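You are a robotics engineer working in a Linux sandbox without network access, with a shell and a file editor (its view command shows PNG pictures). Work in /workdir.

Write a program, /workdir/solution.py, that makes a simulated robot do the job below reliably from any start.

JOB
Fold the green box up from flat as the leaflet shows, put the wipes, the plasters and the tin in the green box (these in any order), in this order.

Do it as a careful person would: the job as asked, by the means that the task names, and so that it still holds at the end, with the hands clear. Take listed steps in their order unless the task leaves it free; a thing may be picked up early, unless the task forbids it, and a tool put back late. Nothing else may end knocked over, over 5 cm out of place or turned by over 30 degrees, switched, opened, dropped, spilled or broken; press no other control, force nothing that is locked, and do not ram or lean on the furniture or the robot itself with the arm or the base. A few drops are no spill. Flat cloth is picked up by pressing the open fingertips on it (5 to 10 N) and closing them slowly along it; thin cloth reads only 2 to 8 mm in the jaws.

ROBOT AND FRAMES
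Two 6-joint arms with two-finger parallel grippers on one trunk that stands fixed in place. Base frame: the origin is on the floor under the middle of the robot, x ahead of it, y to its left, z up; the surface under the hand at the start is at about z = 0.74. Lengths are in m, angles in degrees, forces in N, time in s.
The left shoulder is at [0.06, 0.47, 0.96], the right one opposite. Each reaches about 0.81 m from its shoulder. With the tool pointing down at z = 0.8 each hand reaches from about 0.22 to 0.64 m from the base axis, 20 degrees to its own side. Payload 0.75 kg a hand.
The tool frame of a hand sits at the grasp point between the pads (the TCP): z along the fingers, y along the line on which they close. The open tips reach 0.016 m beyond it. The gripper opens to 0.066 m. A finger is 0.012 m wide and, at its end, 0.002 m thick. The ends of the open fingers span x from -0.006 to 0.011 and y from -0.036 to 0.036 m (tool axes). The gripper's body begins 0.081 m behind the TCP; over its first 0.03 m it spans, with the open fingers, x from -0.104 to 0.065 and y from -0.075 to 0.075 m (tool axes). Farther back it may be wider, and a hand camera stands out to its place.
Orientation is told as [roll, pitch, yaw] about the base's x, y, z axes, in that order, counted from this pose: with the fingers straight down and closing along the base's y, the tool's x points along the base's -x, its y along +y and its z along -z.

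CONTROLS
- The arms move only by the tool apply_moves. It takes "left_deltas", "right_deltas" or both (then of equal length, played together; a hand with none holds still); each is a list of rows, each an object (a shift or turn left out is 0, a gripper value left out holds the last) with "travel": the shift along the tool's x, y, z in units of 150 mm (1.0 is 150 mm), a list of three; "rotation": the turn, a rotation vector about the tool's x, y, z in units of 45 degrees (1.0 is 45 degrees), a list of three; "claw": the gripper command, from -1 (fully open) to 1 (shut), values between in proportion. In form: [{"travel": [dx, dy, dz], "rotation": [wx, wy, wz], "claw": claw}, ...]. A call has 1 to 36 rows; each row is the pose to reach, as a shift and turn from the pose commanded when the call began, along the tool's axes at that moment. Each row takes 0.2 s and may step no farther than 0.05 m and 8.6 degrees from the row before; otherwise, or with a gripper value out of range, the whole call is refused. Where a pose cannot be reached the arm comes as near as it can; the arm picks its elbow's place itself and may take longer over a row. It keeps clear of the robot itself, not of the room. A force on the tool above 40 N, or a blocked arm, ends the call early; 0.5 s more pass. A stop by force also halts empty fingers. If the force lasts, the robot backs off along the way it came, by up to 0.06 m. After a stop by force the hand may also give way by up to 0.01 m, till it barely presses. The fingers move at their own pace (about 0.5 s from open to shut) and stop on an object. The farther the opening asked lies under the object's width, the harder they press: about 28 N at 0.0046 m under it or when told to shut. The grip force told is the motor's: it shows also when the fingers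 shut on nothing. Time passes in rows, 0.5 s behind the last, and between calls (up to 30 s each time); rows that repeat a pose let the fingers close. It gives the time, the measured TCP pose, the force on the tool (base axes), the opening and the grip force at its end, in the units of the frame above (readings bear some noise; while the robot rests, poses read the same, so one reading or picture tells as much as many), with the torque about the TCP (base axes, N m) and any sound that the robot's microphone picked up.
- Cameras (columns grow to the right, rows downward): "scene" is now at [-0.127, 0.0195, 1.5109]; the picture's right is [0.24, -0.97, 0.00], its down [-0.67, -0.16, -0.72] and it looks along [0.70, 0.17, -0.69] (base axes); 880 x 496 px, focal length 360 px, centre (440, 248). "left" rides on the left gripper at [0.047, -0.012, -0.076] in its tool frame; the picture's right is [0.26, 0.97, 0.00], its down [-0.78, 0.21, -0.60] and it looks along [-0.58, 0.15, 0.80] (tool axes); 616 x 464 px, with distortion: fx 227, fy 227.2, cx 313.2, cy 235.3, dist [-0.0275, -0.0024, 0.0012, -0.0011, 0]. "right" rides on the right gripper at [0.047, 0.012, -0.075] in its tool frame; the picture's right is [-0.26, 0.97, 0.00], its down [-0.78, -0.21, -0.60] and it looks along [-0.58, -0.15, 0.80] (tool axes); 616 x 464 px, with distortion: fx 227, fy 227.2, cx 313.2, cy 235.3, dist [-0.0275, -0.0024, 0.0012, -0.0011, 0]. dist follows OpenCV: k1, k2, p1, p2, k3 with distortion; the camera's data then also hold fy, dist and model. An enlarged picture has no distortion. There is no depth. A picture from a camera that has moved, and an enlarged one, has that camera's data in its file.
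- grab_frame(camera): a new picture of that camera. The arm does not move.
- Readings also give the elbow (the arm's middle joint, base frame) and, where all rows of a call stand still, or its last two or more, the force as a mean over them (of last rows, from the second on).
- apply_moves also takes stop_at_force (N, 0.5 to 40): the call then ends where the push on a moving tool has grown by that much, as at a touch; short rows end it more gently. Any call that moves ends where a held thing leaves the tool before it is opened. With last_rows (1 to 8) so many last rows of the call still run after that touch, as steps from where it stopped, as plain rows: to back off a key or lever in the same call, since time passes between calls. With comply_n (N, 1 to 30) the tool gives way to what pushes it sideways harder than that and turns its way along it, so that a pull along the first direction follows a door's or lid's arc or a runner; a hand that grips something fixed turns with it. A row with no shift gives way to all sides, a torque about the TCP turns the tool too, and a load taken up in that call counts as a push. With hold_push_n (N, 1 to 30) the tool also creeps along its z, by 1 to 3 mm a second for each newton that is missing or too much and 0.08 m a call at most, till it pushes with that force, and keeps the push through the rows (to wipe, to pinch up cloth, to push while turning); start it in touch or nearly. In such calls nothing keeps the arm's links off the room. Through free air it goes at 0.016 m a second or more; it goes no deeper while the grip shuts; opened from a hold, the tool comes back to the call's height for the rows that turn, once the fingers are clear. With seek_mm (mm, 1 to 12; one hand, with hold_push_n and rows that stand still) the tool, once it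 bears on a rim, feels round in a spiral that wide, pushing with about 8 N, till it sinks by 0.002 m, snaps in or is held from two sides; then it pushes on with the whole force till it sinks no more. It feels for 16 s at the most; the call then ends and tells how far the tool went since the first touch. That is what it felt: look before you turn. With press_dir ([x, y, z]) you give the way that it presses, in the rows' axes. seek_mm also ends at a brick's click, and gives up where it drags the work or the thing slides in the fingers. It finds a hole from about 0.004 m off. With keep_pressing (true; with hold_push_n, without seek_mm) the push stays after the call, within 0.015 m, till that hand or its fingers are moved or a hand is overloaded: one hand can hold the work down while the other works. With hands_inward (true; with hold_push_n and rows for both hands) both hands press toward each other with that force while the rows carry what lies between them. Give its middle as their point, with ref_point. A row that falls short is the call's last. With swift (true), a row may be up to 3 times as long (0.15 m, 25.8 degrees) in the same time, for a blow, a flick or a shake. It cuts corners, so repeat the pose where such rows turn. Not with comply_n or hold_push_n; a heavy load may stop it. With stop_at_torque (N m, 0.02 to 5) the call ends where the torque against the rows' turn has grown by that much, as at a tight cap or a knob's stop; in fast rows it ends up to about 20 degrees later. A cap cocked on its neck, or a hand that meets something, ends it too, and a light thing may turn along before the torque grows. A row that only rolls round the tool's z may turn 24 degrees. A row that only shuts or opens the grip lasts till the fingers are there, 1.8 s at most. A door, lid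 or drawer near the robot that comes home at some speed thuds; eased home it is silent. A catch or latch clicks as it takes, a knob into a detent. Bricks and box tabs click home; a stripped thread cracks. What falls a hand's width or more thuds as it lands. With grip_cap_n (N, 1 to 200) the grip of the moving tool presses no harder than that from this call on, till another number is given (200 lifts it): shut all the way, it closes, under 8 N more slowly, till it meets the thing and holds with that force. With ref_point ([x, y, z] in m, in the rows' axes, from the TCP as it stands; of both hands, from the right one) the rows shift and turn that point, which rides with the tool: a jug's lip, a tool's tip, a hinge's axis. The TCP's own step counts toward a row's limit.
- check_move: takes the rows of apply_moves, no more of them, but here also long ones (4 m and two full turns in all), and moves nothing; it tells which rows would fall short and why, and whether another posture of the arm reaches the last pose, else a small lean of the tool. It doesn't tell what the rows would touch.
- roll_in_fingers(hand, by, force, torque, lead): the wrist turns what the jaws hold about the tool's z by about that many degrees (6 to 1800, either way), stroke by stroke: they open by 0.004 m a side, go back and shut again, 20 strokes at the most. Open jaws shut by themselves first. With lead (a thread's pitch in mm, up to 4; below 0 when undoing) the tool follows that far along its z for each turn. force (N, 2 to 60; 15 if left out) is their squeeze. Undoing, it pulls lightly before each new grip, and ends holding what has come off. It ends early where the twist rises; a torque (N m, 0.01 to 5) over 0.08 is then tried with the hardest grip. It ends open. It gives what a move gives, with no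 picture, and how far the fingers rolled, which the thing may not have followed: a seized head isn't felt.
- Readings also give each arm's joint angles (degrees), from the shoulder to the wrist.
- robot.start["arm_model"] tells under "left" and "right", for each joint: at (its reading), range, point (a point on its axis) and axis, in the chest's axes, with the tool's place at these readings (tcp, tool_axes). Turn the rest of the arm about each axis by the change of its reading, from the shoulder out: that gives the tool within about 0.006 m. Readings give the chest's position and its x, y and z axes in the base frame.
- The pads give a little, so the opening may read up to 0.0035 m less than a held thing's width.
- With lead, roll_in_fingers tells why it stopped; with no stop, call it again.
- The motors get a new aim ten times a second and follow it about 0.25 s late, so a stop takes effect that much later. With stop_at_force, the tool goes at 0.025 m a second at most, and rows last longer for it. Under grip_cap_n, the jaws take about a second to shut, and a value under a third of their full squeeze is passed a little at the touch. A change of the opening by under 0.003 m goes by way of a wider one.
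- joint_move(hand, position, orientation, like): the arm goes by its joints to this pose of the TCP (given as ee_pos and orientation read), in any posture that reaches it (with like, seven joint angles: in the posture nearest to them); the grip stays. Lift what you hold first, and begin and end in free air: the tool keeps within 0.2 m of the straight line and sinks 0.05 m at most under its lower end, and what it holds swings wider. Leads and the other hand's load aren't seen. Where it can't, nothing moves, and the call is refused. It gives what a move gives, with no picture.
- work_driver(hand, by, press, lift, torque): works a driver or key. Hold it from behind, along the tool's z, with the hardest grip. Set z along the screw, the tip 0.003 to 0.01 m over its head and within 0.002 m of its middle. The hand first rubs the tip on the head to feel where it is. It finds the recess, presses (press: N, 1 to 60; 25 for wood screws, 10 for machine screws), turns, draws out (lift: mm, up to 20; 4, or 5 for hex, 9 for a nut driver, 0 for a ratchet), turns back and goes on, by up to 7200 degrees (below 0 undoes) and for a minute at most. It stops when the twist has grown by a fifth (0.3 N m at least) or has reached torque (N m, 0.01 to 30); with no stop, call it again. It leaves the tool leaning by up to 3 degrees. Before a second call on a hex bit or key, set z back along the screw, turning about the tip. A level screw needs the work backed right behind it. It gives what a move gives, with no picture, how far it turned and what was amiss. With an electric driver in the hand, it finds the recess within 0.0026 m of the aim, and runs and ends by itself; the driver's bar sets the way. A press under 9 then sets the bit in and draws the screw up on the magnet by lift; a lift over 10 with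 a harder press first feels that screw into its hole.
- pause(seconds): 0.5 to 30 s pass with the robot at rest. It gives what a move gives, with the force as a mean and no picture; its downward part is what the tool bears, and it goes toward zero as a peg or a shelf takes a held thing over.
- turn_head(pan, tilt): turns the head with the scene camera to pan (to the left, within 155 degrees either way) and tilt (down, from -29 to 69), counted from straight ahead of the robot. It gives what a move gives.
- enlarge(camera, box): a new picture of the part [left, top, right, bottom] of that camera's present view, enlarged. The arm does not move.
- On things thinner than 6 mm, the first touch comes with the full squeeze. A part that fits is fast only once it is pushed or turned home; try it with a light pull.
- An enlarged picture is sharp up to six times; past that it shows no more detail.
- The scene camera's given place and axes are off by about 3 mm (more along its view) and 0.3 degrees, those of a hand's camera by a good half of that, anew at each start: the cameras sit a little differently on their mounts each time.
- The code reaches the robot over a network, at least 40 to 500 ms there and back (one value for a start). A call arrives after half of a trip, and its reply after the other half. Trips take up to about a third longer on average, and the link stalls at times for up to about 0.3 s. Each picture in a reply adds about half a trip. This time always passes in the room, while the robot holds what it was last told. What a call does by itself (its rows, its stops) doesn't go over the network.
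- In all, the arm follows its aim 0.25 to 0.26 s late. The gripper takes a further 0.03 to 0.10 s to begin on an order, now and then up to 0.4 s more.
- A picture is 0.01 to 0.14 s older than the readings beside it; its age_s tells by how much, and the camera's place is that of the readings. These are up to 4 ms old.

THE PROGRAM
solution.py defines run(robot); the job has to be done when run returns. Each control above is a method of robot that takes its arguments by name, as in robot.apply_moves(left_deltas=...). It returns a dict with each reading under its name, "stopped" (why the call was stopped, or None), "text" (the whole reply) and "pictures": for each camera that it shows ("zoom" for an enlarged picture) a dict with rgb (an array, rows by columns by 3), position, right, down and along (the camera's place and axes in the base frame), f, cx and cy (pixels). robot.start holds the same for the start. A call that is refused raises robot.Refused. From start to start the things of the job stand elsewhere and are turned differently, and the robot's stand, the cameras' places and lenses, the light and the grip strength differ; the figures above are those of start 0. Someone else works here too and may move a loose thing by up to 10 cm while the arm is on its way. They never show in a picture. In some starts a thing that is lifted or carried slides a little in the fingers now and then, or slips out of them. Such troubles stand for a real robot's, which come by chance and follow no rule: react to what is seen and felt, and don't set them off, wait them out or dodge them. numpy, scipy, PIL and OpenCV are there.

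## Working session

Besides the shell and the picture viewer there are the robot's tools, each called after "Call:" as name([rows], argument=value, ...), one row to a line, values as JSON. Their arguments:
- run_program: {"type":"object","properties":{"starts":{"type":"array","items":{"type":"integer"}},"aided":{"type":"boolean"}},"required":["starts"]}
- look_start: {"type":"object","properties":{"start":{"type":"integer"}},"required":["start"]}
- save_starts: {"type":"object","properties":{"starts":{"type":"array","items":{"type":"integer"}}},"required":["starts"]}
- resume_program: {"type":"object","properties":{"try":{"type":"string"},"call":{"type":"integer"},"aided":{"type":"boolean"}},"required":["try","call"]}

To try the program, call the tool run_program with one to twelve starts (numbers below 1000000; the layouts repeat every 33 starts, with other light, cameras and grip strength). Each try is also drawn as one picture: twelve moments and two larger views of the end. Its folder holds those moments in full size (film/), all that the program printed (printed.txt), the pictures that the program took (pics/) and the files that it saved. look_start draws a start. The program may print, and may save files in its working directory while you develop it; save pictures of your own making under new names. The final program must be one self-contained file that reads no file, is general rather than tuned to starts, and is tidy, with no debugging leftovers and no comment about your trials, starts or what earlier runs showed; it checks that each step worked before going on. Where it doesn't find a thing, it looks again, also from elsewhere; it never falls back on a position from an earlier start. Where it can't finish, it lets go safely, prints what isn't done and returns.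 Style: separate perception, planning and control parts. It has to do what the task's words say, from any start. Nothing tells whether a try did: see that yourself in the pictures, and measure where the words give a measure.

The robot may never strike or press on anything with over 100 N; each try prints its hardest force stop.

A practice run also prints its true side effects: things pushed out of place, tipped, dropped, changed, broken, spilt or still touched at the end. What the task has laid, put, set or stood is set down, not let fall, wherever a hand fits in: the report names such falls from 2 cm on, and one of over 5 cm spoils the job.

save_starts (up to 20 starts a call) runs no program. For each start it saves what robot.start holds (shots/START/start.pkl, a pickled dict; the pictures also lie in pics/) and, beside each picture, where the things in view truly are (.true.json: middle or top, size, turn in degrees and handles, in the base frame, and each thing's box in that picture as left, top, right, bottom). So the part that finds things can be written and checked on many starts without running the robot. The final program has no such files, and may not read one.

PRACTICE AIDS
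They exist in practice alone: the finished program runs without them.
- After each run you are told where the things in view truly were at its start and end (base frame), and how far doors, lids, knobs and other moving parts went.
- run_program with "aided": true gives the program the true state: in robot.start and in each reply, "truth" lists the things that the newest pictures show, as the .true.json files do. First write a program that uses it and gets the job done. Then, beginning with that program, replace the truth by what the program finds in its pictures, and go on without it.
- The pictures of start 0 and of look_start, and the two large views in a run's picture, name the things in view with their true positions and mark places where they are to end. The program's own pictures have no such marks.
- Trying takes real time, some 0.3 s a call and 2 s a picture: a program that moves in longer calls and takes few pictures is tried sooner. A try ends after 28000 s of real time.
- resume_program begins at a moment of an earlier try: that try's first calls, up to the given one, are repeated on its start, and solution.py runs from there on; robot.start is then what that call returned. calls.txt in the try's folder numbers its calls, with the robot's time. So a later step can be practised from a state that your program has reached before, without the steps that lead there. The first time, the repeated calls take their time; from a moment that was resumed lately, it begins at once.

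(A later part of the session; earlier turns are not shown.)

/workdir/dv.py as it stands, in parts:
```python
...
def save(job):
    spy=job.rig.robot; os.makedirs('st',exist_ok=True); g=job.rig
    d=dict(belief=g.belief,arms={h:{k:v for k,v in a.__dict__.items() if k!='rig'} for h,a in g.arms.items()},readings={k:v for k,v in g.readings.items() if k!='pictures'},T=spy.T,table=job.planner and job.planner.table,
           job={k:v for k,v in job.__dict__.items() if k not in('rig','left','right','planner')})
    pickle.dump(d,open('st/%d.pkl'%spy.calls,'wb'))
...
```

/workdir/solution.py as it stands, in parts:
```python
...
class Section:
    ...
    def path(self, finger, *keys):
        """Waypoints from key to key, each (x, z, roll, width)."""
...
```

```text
truly, at the start (base frame, m): green box middle [0.272, 0.066, 0.741], turned -33.0 degrees; wipes middle [0.451, -0.155, 0.762], turned -53.0 degrees; green box inside top [0.275, 0.07, 0.743], turned -33.0 degrees; plasters middle [0.512, -0.103, 0.759], turned -50.0 degrees; tin middle [0.573, -0.051, 0.761], turned -50.0 degrees; green box back wall middle [0.322, 0.142, 0.741], turned to 0.0 degrees (shut 90.0, open 0.0); green box right back ear middle [0.424, 0.073, 0.741], turned to 0.0 degrees (shut 90.0, open 0.0); green box right outer wall middle [0.379, -0.004, 0.741], turned to 0.0 degrees (shut 90.0, open 0.0); green box left back ear middle [0.22, 0.208, 0.741], turned to 0.0 degrees (shut 90.0, open 0.0); green box right wall top middle [0.406, -0.022, 0.741], turned to 0.0 degrees (shut 90.0, open 0.0); green box front wall middle [0.222, -0.009, 0.741], turned to 0.0 degrees (shut 90.0, open 0.0); green box left outer wall middle [0.166, 0.137, 0.741], turned to 0.0 degrees (shut 90.0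, open 0.0); green box right inner wall middle [0.432, -0.039, 0.741], turned to 0.0 degrees (shut 90.0, open 0.0); green box right front ear middle [0.325, -0.075, 0.741], turned to 0.0 degrees (shut 90.0, open 0.0); green box left wall top middle [0.139, 0.155, 0.741], turned to 0.0 degrees (shut 90.0, open 0.0); small bamboo board middle [0.516, -0.1, 0.743], turned -50.0 degrees
truly, at the end (base frame, m): green box middle [0.317, 0.048, 0.741], turned -63.0 degrees; wipes middle [0.299, 0.085, 0.758], turned -152.0 degrees; green box inside top [0.321, 0.05, 0.743], turned -63.0 degrees; plasters middle [0.344, 0.041, 0.755], turned 30.0 degrees; tin middle [0.34, -0.013, 0.757], turned 38.0 degrees; box leaflet middle [0.488, 0.613, 0.873], turned -45.0 degrees
truly, parts that move: green box back wall turns from 90 (shut) to 0 (open) degrees: 0 at the start, 0 to 139.2 on the way, 88.4 at the end; green box right back ear turns from 90 (shut) to 0 (open) degrees: 0 at the start, -5.3 to 150.7 on the way, 89.5 at the end; green box right outer wall turns from 90 (shut) to 0 (open) degrees: 0 at the start, 0 to 94.6 on the way, 89.5 at the end; green box left back ear turns from 90 (shut) to 0 (open) degrees: 0 at the start, -5.3 to 148.4 on the way, 89.5 at the end; green box right wall top turns from 90 (shut) to 0 (open) degrees: 0 at the start, -0.1 to 99.6 on the way, 93.7 at the end; green box front wall turns from 90 (shut) to 0 (open) degrees: 0 at the start, 0 to 139.1 on the way, 88 at the end; green box left outer wall turns from 90 (shut) to 0 (open) degrees: 0 at the start, 0 to 94.7 on the way, 89.6 at the end; green box right inner wall turns from 90 (shut) to 0 (open) degrees: 0 at the start, -0.1 to 98.9 on the way, 85.6 at the end
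   5 s  calibrating the left arm
  69 s  pinch B
Interrupted (pinch B): stopped in row 5 (left hand): the force on the tool passed its limit at 40 N (the readings are from after the stop); the commanded pose is now the measured one
 103 s  pinch B
 129 s  pinch B
 153 s  pinch B
 182 s  bend B
 207 s  pinch F
 235 s  pinch F
 262 s  pinch F
 288 s  pinch F
 316 s  raise F
 335 s  bend F
 358 s  ear LB
 381 s  ear RB
 404 s  ear RF
 445 s  ear LF
 472 s  tip L
 519 s  tip R
 566 s  calibrating the right arm
 590 s  tuck R
 695 s  tuck L
 779 s  packing the tin
 805 s  packing the tin
 848 s  packing the plasters
 888 s  packing the wipes
Done: the box is folded and holds all three goods.

start 3101: the program ran to its end; ended at 834 s after 642 calls; force stops 0; side effects: none; picture: runs/104_start3101/film.png
truly, at the start (base frame, m): green box middle [0.267, 0.181, 0.741], turned -26.0 degrees; wipes middle [0.451, -0.091, 0.762], turned -46.0 degrees; green box inside top [0.269, 0.185, 0.743], turned -26.0 degrees; plasters middle [0.506, -0.032, 0.759], turned -43.0 degrees; tin middle [0.56, 0.027, 0.761], turned -43.0 degrees; green box right front ear middle [0.337, 0.047, 0.741], turned to 0.0 degrees (shut 90.0, open 0.0); green box right back ear middle [0.416, 0.207, 0.741], turned to 0.0 degrees (shut 90.0, open 0.0); green box back wall middle [0.307, 0.262, 0.741], turned to 0.0 degrees (shut 90.0, open 0.0); small bamboo board middle [0.509, -0.028, 0.743], turned -43.0 degrees; green box right wall top middle [0.411, 0.11, 0.741], turned to 0.0 degrees (shut 90.0, open 0.0); green box right inner wall middle [0.439, 0.096, 0.741], turned to 0.0 degrees (shut 90.0, open 0.0); green box right outer wall middle [0.382, 0.125, 0.741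], turned to 0.0 degrees (shut 90.0, open 0.0); green box front wall middle [0.227, 0.1, 0.741], turned to 0.0 degrees (shut 90.0, open 0.0); orange t-shirt middle [0.685, 0.145, 0.792], its own corners (two of the hem, then the upper outer ends) [[0.744, 0.241, 0.795], [0.796, 0.186, 0.79], [0.753, 0.118, 0.791], [0.66, 0.212, 0.793]], the middle of its top edge [0.761, 0.226, 0.791], 28% lying open; folded blue t-shirt middle [0.698, 0.144, 0.771], turned -44.0 degrees; folded blue t-shirt middle [0.702, 0.154, 0.75], turned -46.0 degrees
truly, at the end (base frame, m): green box middle [0.329, 0.115, 0.741], turned 179.0 degrees; wipes middle [0.367, 0.12, 0.758], turned -94.0 degrees; green box inside top [0.329, 0.111, 0.743], turned 179.0 degrees; plasters middle [0.309, 0.098, 0.755], turned -93.0 degrees; tin middle [0.265, 0.126, 0.757], turned -162.0 degrees; green box back wall middle [0.328, 0.054, 0.771], turned to 89.2 degrees (shut 90.0, open 0.0); green box right wall top middle [0.234, 0.117, 0.8], turned to 81.5 degrees (shut 90.0, open 0.0); green box right back ear middle [0.233, 0.083, 0.77], turned to 89.5 degrees (shut 90.0, open 0.0); green box right inner wall middle [0.238, 0.117, 0.772], turned to 97.7 degrees (shut 90.0, open 0.0); green box right outer wall middle [0.231, 0.117, 0.771], turned to 89.6 degrees (shut 90.0, open 0.0); green box right front ear middle [0.235, 0.152, 0.77], turned to 89.5 degrees (shut 90.0, open 0.0); green box left wall top middle [0.424, 0.114, 0.8], turned to 80.5 degrees (shut 90.0, open 0.0); green box left inner wall middle [0.421, 0.114, 0.772], turned to 98.7 degrees (shut 90.0, open 0.0); green box front wall middle [0.33, 0.178, 0.771], turned to 87.7 degrees (shut 90.0, open 0.0); green box left outer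 wall middle [0.428, 0.114, 0.771], turned to 89.6 degrees (shut 90.0, open 0.0); green box left front ear middle [0.425, 0.149, 0.77], turned to 89.5 degrees (shut 90.0, open 0.0)
truly, parts that move: green box right front ear turns from 90 (shut) to 0 (open) degrees: 0 at the start, -5.4 to 149.4 on the way, 89.5 at the end; green box right back ear turns from 90 (shut) to 0 (open) degrees: 0 at the start, -6 to 149.3 on the way, 89.5 at the end; green box back wall turns from 90 (shut) to 0 (open) degrees: 0 at the start, 0 to 140.4 on the way, 89.2 at the end; green box right wall top turns from 90 (shut) to 0 (open) degrees: 0 at the start, -0.1 to 99.8 on the way, 81.5 at the end; green box right inner wall turns from 90 (shut) to 0 (open) degrees: 0 at the start, 0 to 108.2 on the way, 97.7 at the end; green box right outer wall turns from 90 (shut) to 0 (open) degrees: 0 at the start, 0 to 94.7 on the way, 89.6 at the end; green box front wall turns from 90 (shut) to 0 (open) degrees: 0 at the start, 0 to 140.2 on the way, 87.7 at the end; green box left back ear turns from 90 (shut) to 0 (open) degrees: 0 at the start, -6 to 152.1 on the way, 89.5 at the end
   5 s  calibrating the left arm
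  49 s  pinch B
  73 s  pinch B
  96 s  pinch B
 122 s  raise B
 152 s  bend B
 195 s  pinch F
 221 s  pinch F
 246 s  pinch F
 270 s  raise F
 287 s  bend F
 308 s  ear RF
 334 s  ear LF
 370 s  ear LB
 389 s  ear RB
 425 s  tip L
 466 s  tip R
 507 s  calibrating the right arm
 529 s  tuck R
 628 s  tuck L
 691 s  packing the tin
 708 s  packing the tin
 742 s  packing the plasters
 773 s  packing the plasters
 773 s  packing the wipes
Done: the box is folded and holds all three goods.

start 3087: the program ran to its end; ended at 841 s after 592 calls; force stops 1, the hardest at 40 N; side effects: none; picture: runs/104_start3087/film.png
truly, at the start (base frame, m): green box middle [0.299, 0.182, 0.741], turned -81.0 degrees; wipes middle [0.43, -0.078, 0.762], turned -51.0 degrees; green box inside top [0.303, 0.183, 0.743], turned -81.0 degrees; plasters middle [0.489, -0.024, 0.759], turned -48.0 degrees; tin middle [0.548, 0.03, 0.761], turned -47.0 degrees; green box right inner wall middle [0.33, -0.007, 0.741], turned to 0.0 degrees (shut 90.0, open 0.0); green box right wall top middle [0.324, 0.024, 0.741], turned to 0.0 degrees (shut 90.0, open 0.0); green box right outer wall middle [0.319, 0.056, 0.741], turned to 0.0 degrees (shut 90.0, open 0.0); green box right front ear middle [0.23, 0.047, 0.741], turned to 0.0 degrees (shut 90.0, open 0.0); green box right back ear middle [0.407, 0.076, 0.741], turned to 0.0 degrees (shut 90.0, open 0.0); green box left outer wall middle [0.279, 0.308, 0.741], turned to 0.0 degrees (shut 90.0, open 0.0); green box left back ear middle [0.368, 0.317, 0.741], turned to 0.0 degrees (shut 90.0, open 0.0); small bamboo board middle [0.493, -0.021, 0.743], turned -47.0 degrees; green box left wall top middle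 [0.274, 0.34, 0.741], turned to 0.0 degrees (shut 90.0, open 0.0); green box back wall middle [0.389, 0.196, 0.741], turned to 0.0 degrees (shut 90.0, open 0.0); green box front wall middle [0.209, 0.168, 0.741], turned to 0.0 degrees (shut 90.0, open 0.0)
truly, at the end (base frame, m): green box middle [0.303, 0.186, 0.741], turned -92.0 degrees; wipes middle [0.303, 0.225, 0.758], turned 173.0 degrees; green box inside top [0.307, 0.186, 0.743], turned -92.0 degrees; plasters middle [0.319, 0.169, 0.755], turned 2.0 degrees; tin middle [0.297, 0.122, 0.757], turned 104.0 degrees; green box left wall top middle [0.307, 0.281, 0.8], turned to 80.2 degrees (shut 90.0, open 0.0); box leaflet middle [0.488, 0.684, 0.873], turned -45.0 degrees; green box left outer wall middle [0.307, 0.284, 0.771], turned to 89.6 degrees (shut 90.0, open 0.0); green box left front ear middle [0.272, 0.282, 0.77], turned to 89.5 degrees (shut 90.0, open 0.0); green box left inner wall middle [0.307, 0.277, 0.772], turned to 99.0 degrees (shut 90.0, open 0.0); green box front wall middle [0.241, 0.188, 0.771], turned to 88.8 degrees (shut 90.0, open 0.0); green box back wall middle [0.366, 0.184, 0.771], turned to 87.8 degrees (shut 90.0, open 0.0)
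truly, parts that move: green box right inner wall turns from 90 (shut) to 0 (open) degrees: 0 at the start, 0 to 104.3 on the way, 97.5 at the end; green box right wall top turns from 90 (shut) to 0 (open) degrees: 0 at the start, -0.1 to 100 on the way, 81.7 at the end; green box right outer wall turns from 90 (shut) to 0 (open) degrees: 0 at the start, 0 to 94.4 on the way, 89.6 at the end; green box right front ear turns from 90 (shut) to 0 (open) degrees: 0 at the start, -8.6 to 148.5 on the way, 89.5 at the end; green box right back ear turns from 90 (shut) to 0 (open) degrees: 0 at the start, -3.5 to 149.5 on the way, 89.5 at the end; green box left outer wall turns from 90 (shut) to 0 (open) degrees: 0 at the start, 0 to 94.4 on the way, 89.6 at the end; green box left back ear turns from 90 (shut) to 0 (open) degrees: 0 at the start, -3.5 to 149.8 on the way, 89.5 at the end; green box left wall top turns from 90 (shut) to 0 (open) degrees: 0 at the start, -0.1 to 100.1 on the way, 80.2 at the end
   5 s  calibrating the left arm
  44 s  pinch B
  72 s  pinch B
  97 s  pinch B
 124 s  raise B
 139 s  bend B
 160 s  pinch F
 190 s  pinch F
 217 s  pinch F
 239 s  raise F
Interrupted (raise F): stopped in row 4 (left hand): the force on the tool passed its limit at 40 N (the readings are from after the stop); the commanded pose is now the measured one
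 266 s  raise F
 286 s  bend F
 314 s  ear RF
 335 s  ear RB
 356 s  ear LF
 399 s  ear LB
 425 s  tip L
 467 s  tip R
 508 s  calibrating the right arm
 531 s  tuck R
 640 s  tuck L
 717 s  packing the tin
 730 s  packing the tin
 765 s  packing the plasters
 797 s  packing the wipes
Done: the box is folded and holds all three goods.

start 3098: the program ran to its end; ended at 1048 s after 622 calls; force stops 3, the hardest at 40 N; side effects: none; picture: runs/104_start3098/film.png
truly, at the start (base frame, m): green box middle [0.346, 0.206, 0.741], turned -21.0 degrees; wipes middle [0.563, 0.017, 0.762], turned 129.0 degrees; green box inside top [0.347, 0.21, 0.743], turned -21.0 degrees; plasters middle [0.504, -0.037, 0.759], turned 133.0 degrees; tin middle [0.445, -0.092, 0.761], turned 133.0 degrees; green box back wall middle [0.379, 0.291, 0.741], turned to 0.0 degrees (shut 90.0, open 0.0); green box front wall middle [0.313, 0.122, 0.741], turned to 0.0 degrees (shut 90.0, open 0.0); green box right outer wall middle [0.465, 0.16, 0.741], turned to 0.0 degrees (shut 90.0, open 0.0); green box right back ear middle [0.492, 0.245, 0.741], turned to 0.0 degrees (shut 90.0, open 0.0); green box right front ear middle [0.428, 0.079, 0.741], turned to 0.0 degrees (shut 90.0, open 0.0); green box right wall top middle [0.495, 0.149, 0.741], turned to 0.0 degrees (shut 90.0, open 0.0); green box left outer wall middle [0.227, 0.252, 0.741], turned to 0.0 degrees (shut 90.0, open 0.0); green box left back ear middle [0.264, 0.334, 0.741], turned to 0.0 degrees (shut 90.0, open 0.0); green box left front ear middle [0.2, 0.167, 0.741], turned to 0.0 degrees (shut 90.0, open 0.0); green box right inner wall middle [0.525, 0.137, 0.741], turned to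 0.0 degrees (shut 90.0, open 0.0); green box left wall top middle [0.197, 0.264, 0.741], turned to 0.0 degrees (shut 90.0, open 0.0)
truly, at the end (base frame, m): green box middle [0.335, 0.091, 0.741], turned -76.0 degrees; wipes middle [0.326, 0.129, 0.758], turned 9.0 degrees; green box inside top [0.339, 0.092, 0.743], turned -76.0 degrees; plasters middle [0.351, 0.071, 0.755], turned 1.0 degrees; tin middle [0.334, 0.024, 0.757], turned 41.0 degrees; box leaflet middle [0.458, 0.639, 0.873], turned -44.0 degrees; green box left wall top middle [0.313, 0.184, 0.8], turned to 80.4 degrees (shut 90.0, open 0.0); green box left outer wall middle [0.312, 0.187, 0.771], turned to 89.6 degrees (shut 90.0, open 0.0); green box left inner wall middle [0.314, 0.18, 0.772], turned to 98.8 degrees (shut 90.0, open 0.0); green box left front ear middle [0.279, 0.175, 0.77], turned to 89.5 degrees (shut 90.0, open 0.0)
truly, parts that move: green box back wall turns from 90 (shut) to 0 (open) degrees: 0 at the start, 0 to 141.3 on the way, 88 at the end; green box front wall turns from 90 (shut) to 0 (open) degrees: 0 at the start, 0 to 140.4 on the way, 87.9 at the end; green box right outer wall turns from 90 (shut) to 0 (open) degrees: 0 at the start, 0 to 94.6 on the way, 89.5 at the end; green box right back ear turns from 90 (shut) to 0 (open) degrees: 0 at the start, -7.2 to 148.3 on the way, 89.5 at the end; green box right front ear turns from 90 (shut) to 0 (open) degrees: 0 at the start, -7 to 150.9 on the way, 89.5 at the end; green box right wall top turns from 90 (shut) to 0 (open) degrees: 0 at the start, -0.1 to 100.2 on the way, 81.7 at the end; green box left outer wall turns from 90 (shut) to 0 (open) degrees: 0 at the start, 0 to 94.5 on the way, 89.6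 at the end; green box left back ear turns from 90 (shut) to 0 (open) degrees: 0 at the start, -7.2 to 150.3 on the way, 89.5 at the end
   6 s  calibrating the left arm
  27 s  pinch B
  57 s  pinch B
Interrupted (pinch B): stopped in row 6 (left hand): the force on the tool passed its limit at 40 N (the readings are from after the stop); the commanded pose is now the measured one
  98 s  pinch B
 129 s  pinch B
 161 s  raise B
 185 s  bend B
 236 s  pinch F
Interrupted (pinch F): stopped in row 6 (left hand): the force on the tool passed its limit at 40 N (the readings are from after the stop); the commanded pose is now the measured one
 280 s  pinch F
 307 s  pinch F
 339 s  bend F
 367 s  ear RF
 399 s  ear LB
 424 s  ear LF
 470 s  ear RB
 512 s  tip L
 559 s  tip R
 607 s  calibrating the right arm
 635 s  tuck R
 749 s  tuck L
 831 s  packing the tin
 860 s  packing the tin
 906 s  packing the plasters
 929 s  packing the plasters
 982 s  packing the wipes
Done: the box is folded and holds all three goods.

start 3079: the program ran to its end; ended at 1183 s after 689 calls; force stops 0; side effects: none; picture: runs/104_start3079/film.png
truly, at the start (base frame, m): green box middle [0.378, -0.051, 0.741], turned -125.0 degrees; wipes middle [0.214, -0.338, 0.762], turned -89.0 degrees; green box inside top [0.381, -0.053, 0.743], turned -125.0 degrees; plasters middle [0.294, -0.331, 0.759], turned -86.0 degrees; tin middle [0.374, -0.325, 0.761], turned -85.0 degrees; green box front wall middle [0.304, 0.002, 0.741], turned to 0.0 degrees (shut 90.0, open 0.0); green box right front ear middle [0.235, -0.099, 0.741], turned to 0.0 degrees (shut 90.0, open 0.0); green box right outer wall middle [0.304, -0.155, 0.741], turned to 0.0 degrees (shut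 90.0, open 0.0); green box left front ear middle [0.376, 0.101, 0.741], turned to 0.0 degrees (shut 90.0, open 0.0); green box right wall top middle [0.286, -0.181, 0.741], turned to 0.0 degrees (shut 90.0, open 0.0); green box left outer wall middle [0.452, 0.053, 0.741], turned to 0.0 degrees (shut 90.0, open 0.0); small bamboo board middle [0.299, -0.331, 0.743], turned -85.0 degrees; green box back wall middle [0.452, -0.103, 0.741], turned to 0.0 degrees (shut 90.0, open 0.0); green box right inner wall middle [0.267, -0.207, 0.741], turned to 0.0 degrees (shut 90.0, open 0.0); green box right back ear middle [0.38, -0.202, 0.741], turned to 0.0 degrees (shut 90.0, open 0.0); green box left wall top middle [0.471, 0.08, 0.741], turned to 0.0 degrees (shut 90.0, open 0.0)
truly, at the end (base frame, m): green box middle [0.415, 0.012, 0.741], turned -2.0 degrees; wipes middle [0.454, 0.012, 0.758], turned 85.0 degrees; green box inside top [0.415, 0.016, 0.743], turned -2.0 degrees; plasters middle [0.395, 0.0, 0.755], turned -93.0 degrees; tin middle [0.35, 0.028, 0.757], turned 101.0 degrees; small bamboo board middle [0.299, -0.331, 0.743], turned -85.0 degrees; orange t-shirt middle [0.537, -0.331, 0.792], its own corners (two of the hem, then the upper outer ends) [[0.646, -0.306, 0.795], [0.644, -0.381, 0.79], [0.566, -0.399, 0.791], [0.567, -0.267, 0.793]], the middle of its top edge [0.648, -0.328, 0.791], 28% lying open; teal-banded bottle middle [0.215, 0.74, 0.785], turned 0.0 degrees; black-banded bottle middle [0.145, 0.715, 0.785], turned 0.0 degrees; folded blue t-shirt middle [0.545, -0.342, 0.771], turned -89.0 degrees; folded blue t-shirt middle [0.555, -0.338, 0.75], turned -91.0 degrees; red-banded bottle middle [0.145, 0.79, 0.785], turned 0.0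 degrees
truly, parts that move: green box front wall turns from 90 (shut) to 0 (open) degrees: 0 at the start, 0 to 134.4 on the way, 87.7 at the end; green box right front ear turns from 90 (shut) to 0 (open) degrees: 0 at the start, -0.4 to 150.6 on the way, 89.5 at the end; green box right outer wall turns from 90 (shut) to 0 (open) degrees: 0 at the start, 0 to 93.9 on the way, 89.5 at the end; green box left front ear turns from 90 (shut) to 0 (open) degrees: 0 at the start, -0.4 to 153.6 on the way, 89.5 at the end; green box right wall top turns from 90 (shut) to 0 (open) degrees: 0 at the start, -0.1 to 99.9 on the way, 82.8 at the end; green box left outer wall turns from 90 (shut) to 0 (open) degrees: 0 at the start, 0 to 94.3 on the way, 89.6 at the end; green box back wall turns from 90 (shut) to 0 (open) degrees: 0 at the start, 0 to 141.3 on the way, 87.5 at the end; green box right inner wall turns from 90 (shut) to 0 (open) degrees: 0 at the start, -0.1 to 98.3 on the way, 96.4 at the end
   6 s  calibrating the left arm
  84 s  pinch F
 123 s  pinch F
 157 s  pinch F
 190 s  raise F
 236 s  bend F
 298 s  pinch B
 333 s  pinch B
 365 s  pinch B
 397 s  raise B
 418 s  bend B
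 445 s  bend F
 470 s  ear RF
 495 s  ear LB
 545 s  ear LF
 569 s  ear RB
 622 s  tip L
 679 s  tip R
 724 s  calibrating the right arm
 752 s  tuck L
 871 s  tuck R
 976 s  packing the tin
1002 s  packing the tin
1020 s  packing the tin
1060 s  packing the plasters
1102 s  packing the wipes
1102 s  pulling the wipes within reach
1123 s  packing the wipes
Done: the box is folded and holds all three goods.

start 3071: the program ran to its end; ended at 1063 s after 619 calls; force stops 0; side effects: none; picture: runs/104_start3071/film.png
truly, at the start (base frame, m): green box middle [0.281, 0.187, 0.741], turned -63.0 degrees; wipes middle [0.522, -0.015, 0.762], turned 139.0 degrees; green box inside top [0.284, 0.188, 0.743], turned -63.0 degrees; plasters middle [0.474, -0.079, 0.759], turned 143.0 degrees; tin middle [0.426, -0.143, 0.761], turned 143.0 degrees; green box right front ear middle [0.257, 0.037, 0.741], turned to 0.0 degrees (shut 90.0, open 0.0); green box right inner wall middle [0.368, 0.016, 0.741], turned to 0.0 degrees (shut 90.0, open 0.0); green box right wall top middle [0.353, 0.044, 0.741], turned to 0.0 degrees (shut 90.0, open 0.0); green box right outer wall middle [0.339, 0.073, 0.741], turned to 0.0 degrees (shut 90.0, open 0.0); green box back wall middle [0.362, 0.228, 0.741], turned to 0.0 degrees (shut 90.0, open 0.0); green box front wall middle [0.2, 0.145, 0.741], turned to 0.0 degrees (shut 90.0, open 0.0); small bamboo board middle [0.471, -0.083, 0.743], turned 143.0 degrees; green box left outer wall middle [0.223, 0.3, 0.741], turned to 0.0 degrees (shut 90.0, open 0.0); green box right back ear middle [0.416, 0.118, 0.741], turned to 0.0 degrees (shut 90.0, open 0.0); green box left back ear middle [0.305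, 0.336, 0.741], turned to 0.0 degrees (shut 90.0, open 0.0); green box left wall top middle [0.208, 0.329, 0.741], turned to 0.0 degrees (shut 90.0, open 0.0)
truly, at the end (base frame, m): green box middle [0.308, 0.079, 0.741], turned -66.0 degrees; wipes middle [0.289, 0.115, 0.758], turned 21.0 degrees; green box inside top [0.311, 0.081, 0.743], turned -66.0 degrees; plasters middle [0.327, 0.072, 0.755], turned -153.0 degrees; tin middle [0.32, 0.017, 0.757], turned 18.0 degrees; box leaflet middle [0.409, 0.675, 0.873], turned -44.0 degrees; green box left wall top middle [0.268, 0.166, 0.8], turned to 83.2 degrees (shut 90.0, open 0.0); green box left outer wall middle [0.267, 0.169, 0.771], turned to 89.6 degrees (shut 90.0, open 0.0)
truly, parts that move: green box right front ear turns from 90 (shut) to 0 (open) degrees: 0 at the start, -5.1 to 146.5 on the way, 89.5 at the end; green box right inner wall turns from 90 (shut) to 0 (open) degrees: 0 at the start, 0 to 110.6 on the way, 99 at the end; green box right wall top turns from 90 (shut) to 0 (open) degrees: 0 at the start, 0 to 99.9 on the way, 80.2 at the end; green box right outer wall turns from 90 (shut) to 0 (open) degrees: 0 at the start, -0.1 to 94.8 on the way, 89.6 at the end; green box back wall turns from 90 (shut) to 0 (open) degrees: 0 at the start, 0 to 143 on the way, 90.1 at the end; green box front wall turns from 90 (shut) to 0 (open) degrees: 0 at the start, 0 to 139.6 on the way, 89.9 at the end; green box left outer wall turns from 90 (shut) to 0 (open) degrees: 0 at the start, 0 to 94.8 on the way, 89.6 at the end; green box right back ear turns from 90 (shut) to 0 (open) degrees: 0 at the start, -12.1 to 146.6 on the way, 89.5 at the end
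   6 s  calibrating the left arm
  74 s  pinch B
 101 s  pinch B
 130 s  pinch B
 160 s  pinch B
 189 s  bend B
 238 s  pinch F
 264 s  pinch F
 294 s  pinch F
 324 s  bend F
 383 s  bend B
 405 s  ear LF
 463 s  ear RB
 490 s  ear RF
 514 s  ear LB
 541 s  tip R
 588 s  tip L
 617 s  calibrating the right arm
 646 s  tuck L
 772 s  tuck R
 860 s  packing the tin
 891 s  packing the tin
 935 s  packing the plasters
 988 s  packing the wipes
Done: the box is folded and holds all three goods.
```

```bash
cd /workdir; python3 - <<'E'
from PIL import Image, ImageDraw
import glob,os,json,numpy as np
def card(im):
    a=np.asarray(im).astype(float); return ((a[...,1]-a[...,0]>0.11*(a[...,1]+a[...,0]+20))&(a[...,1]>a[...,2])).mean()
starts=[3054,3041,3081,3084,3088,3091,3095,3101,3087,3098,3079,3071]
w,h=480,300
S=Image.new('RGB',(4*w,3*h))
for i,s in enumerate(starts):
    fs=sorted(glob.glob(f'runs/104_start{s}/pics/*_zoom.png'))[-4:]
    ims=[Image.open(f).convert('RGB') for f in fs]
    k=int(np.argmax([card(im) for im in ims])); im=ims[k]; r=min(w/im.width,h/im.height); im=im.resize((int(im.width*r),int(im.height*r)))
    ImageDraw.Draw(im).text((4,4),f'{s} {os.path.basename(fs[k])}',fill=(255,0,255)); S.paste(im,(i%4*w,i//4*h))
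S.save('v/end104.png')
S=Image.new('RGB',(4*w,3*270))
for i,s in enumerate(starts):
    f=sorted(glob.glob(f'runs/104_start{s}/pics/*_scene.png'))[-1]
    im=Image.open(f).convert('RGB').resize((w,270)); ImageDraw.Draw(im).text((4,4),str(s),fill=(255,0,255)); S.paste(im,(i%4*w,i//4*270))
S.save('v/end104s.png')
E
cmp solution.py keep/sol_104.py && echo same; grep -n -i -E "truth|open\(|pickle|imwrite|\.save|TODO|debug" solution.py; for s in 3081 3084 3088 3091 3095 3101 3087 3098 3079 3071; do echo $s $(ls -d runs/*_start$s shots/$s 2>/dev/null | wc -l); done
```

```text
same
3081 1
3084 1
3088 1
3091 1
3095 1
3101 1
3087 1
3098 1
3079 1
3071 1
```

View /workdir/v/end104.png

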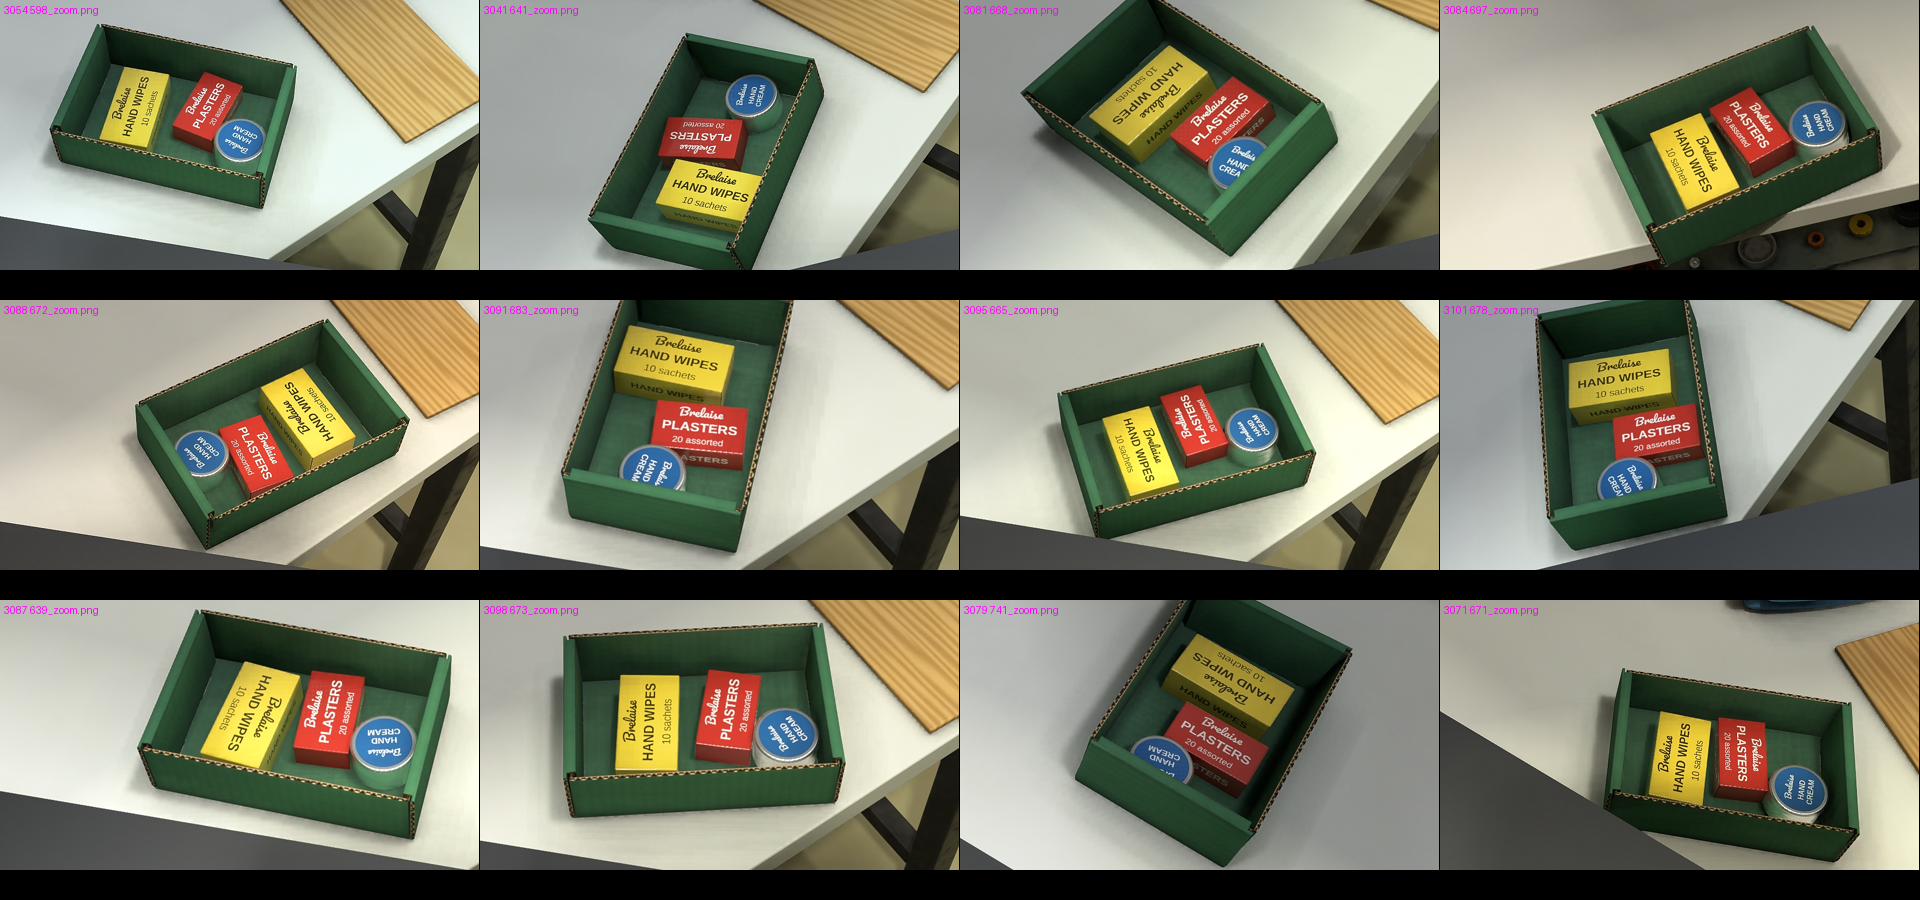

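View /workdir/v/end104s.png

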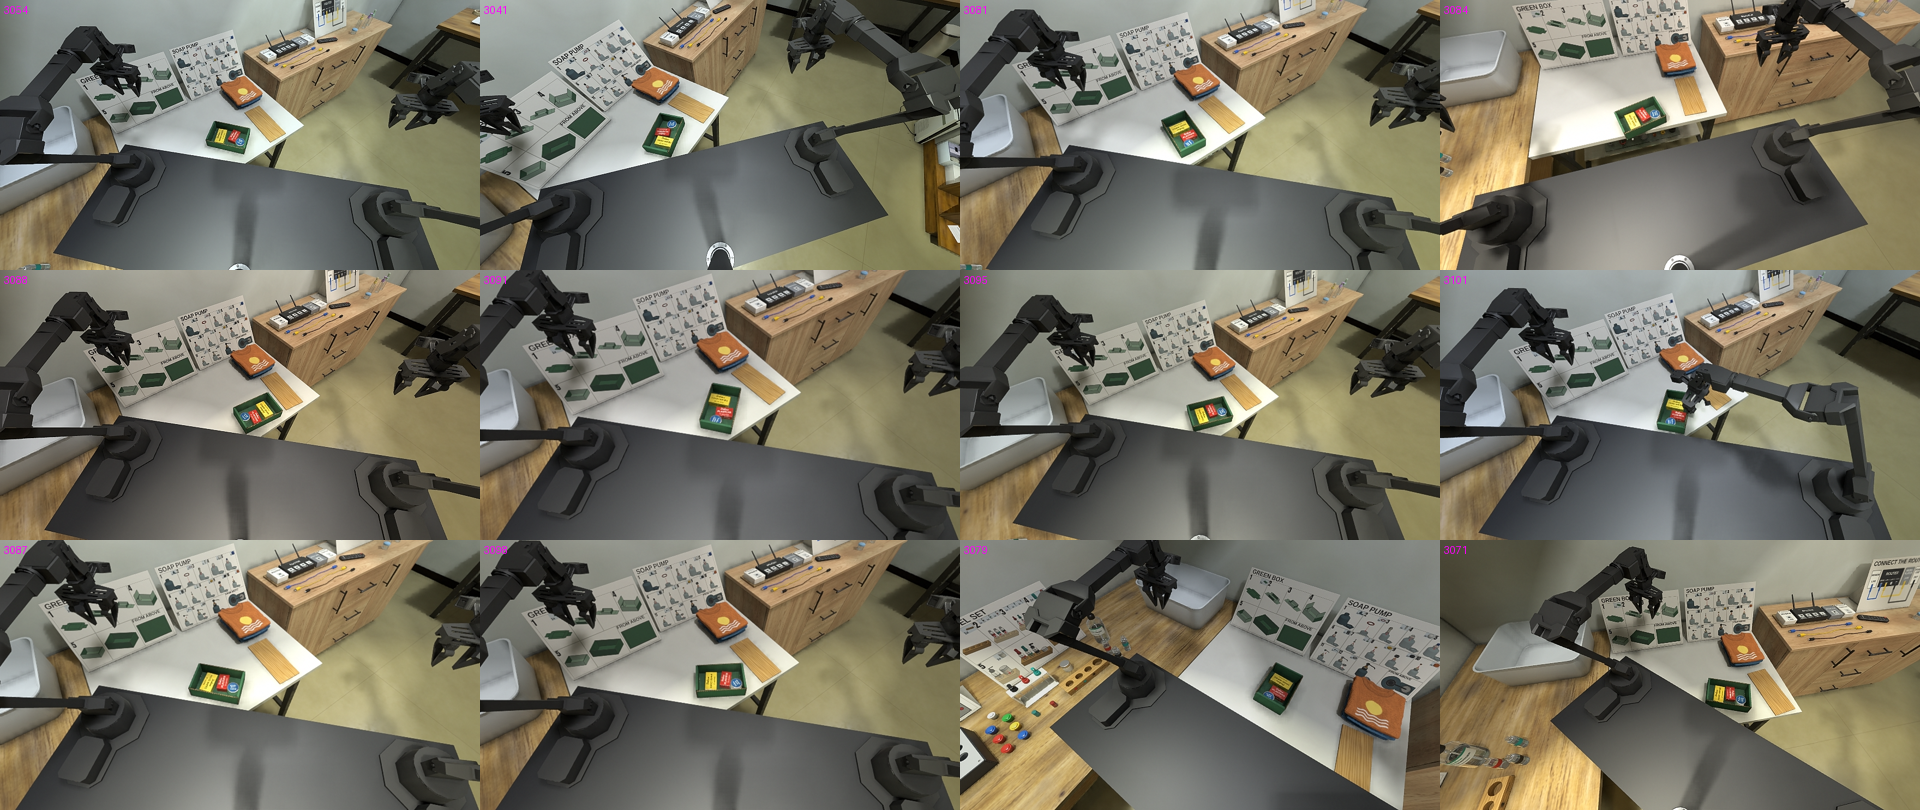

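View /workdir/runs/104_start3101/film.png

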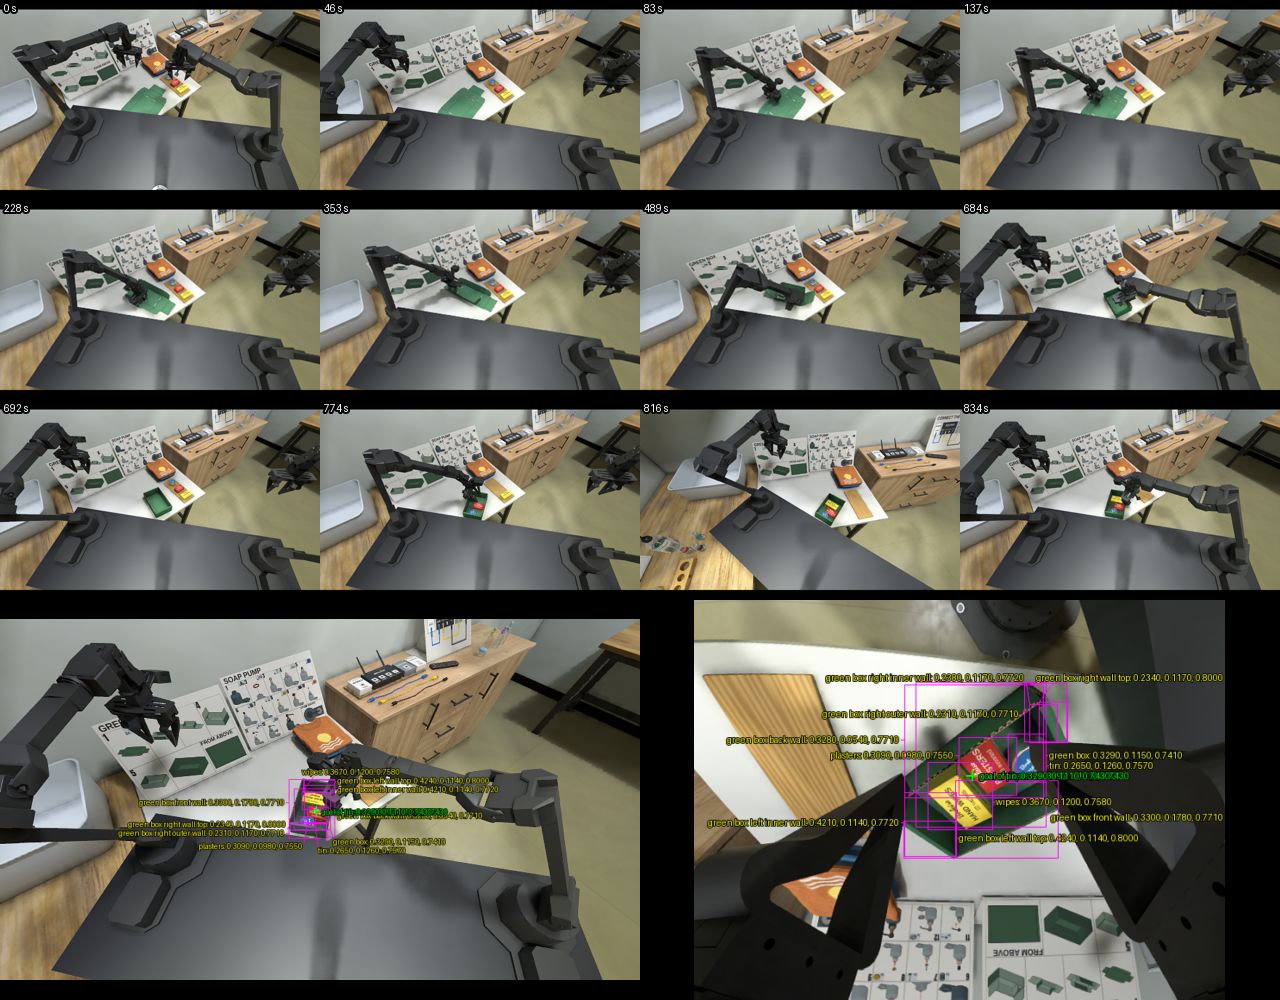

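```bash
cd /workdir && tail -32 runs/104_start3101/calls.txt | tr '\n' ';'; echo; f=$(ls runs/104_start3101/pics/*_right.json | tail -1); echo $f; cat $f | tr -d ' \n' | cut -c1-300; echo; cat runs/104_start3101/printed.txt | tail -5
```

```text
611 802.6 s apply_moves;612 803.8 s apply_moves;613 804.6 s apply_moves;614 806.8 s apply_moves;615 806.9 s enlarge;616 807.0 s grab_frame;617 807.2 s grab_frame;618 812.7 s apply_moves;619 813.5 s joint_move;620 813.6 s enlarge;621 813.8 s grab_frame;622 813.9 s enlarge;623 814.1 s grab_frame;624 814.2 s enlarge;625 815.7 s turn_head;626 815.8 s grab_frame;627 816.0 s enlarge;628 817.8 s turn_head;629 817.8 s grab_frame;630 818.0 s enlarge;631 819.5 s turn_head;632 819.5 s grab_frame;633 819.7 s enlarge;634 823.4 s apply_moves;635 823.5 s grab_frame;636 827.4 s apply_moves;637 828.1 s joint_move;638 833.7 s apply_moves;639 833.8 s grab_frame;640 834.0 s grab_frame;641 834.2 s enlarge;642 834.4 s enlarge;
runs/104_start3101/pics/687_right.json
{"position":[0.2601,-0.0217,0.9666],"right":[-0.7603,0.6419,0.0999],"down":[0.5378,0.5356,0.6512],"along":[0.3645,0.5487,-0.7524],"f":227.0,"cx":313.2,"cy":235.3,"fy":227.2,"dist":[-0.0275,-0.0024,0.0012,-0.0011,0],"model":"radial","age_s":0.14}

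 708 s  packing the tin
 742 s  packing the plasters
 773 s  packing the plasters
 773 s  packing the wipes
Done: the box is folded and holds all three goods.
```

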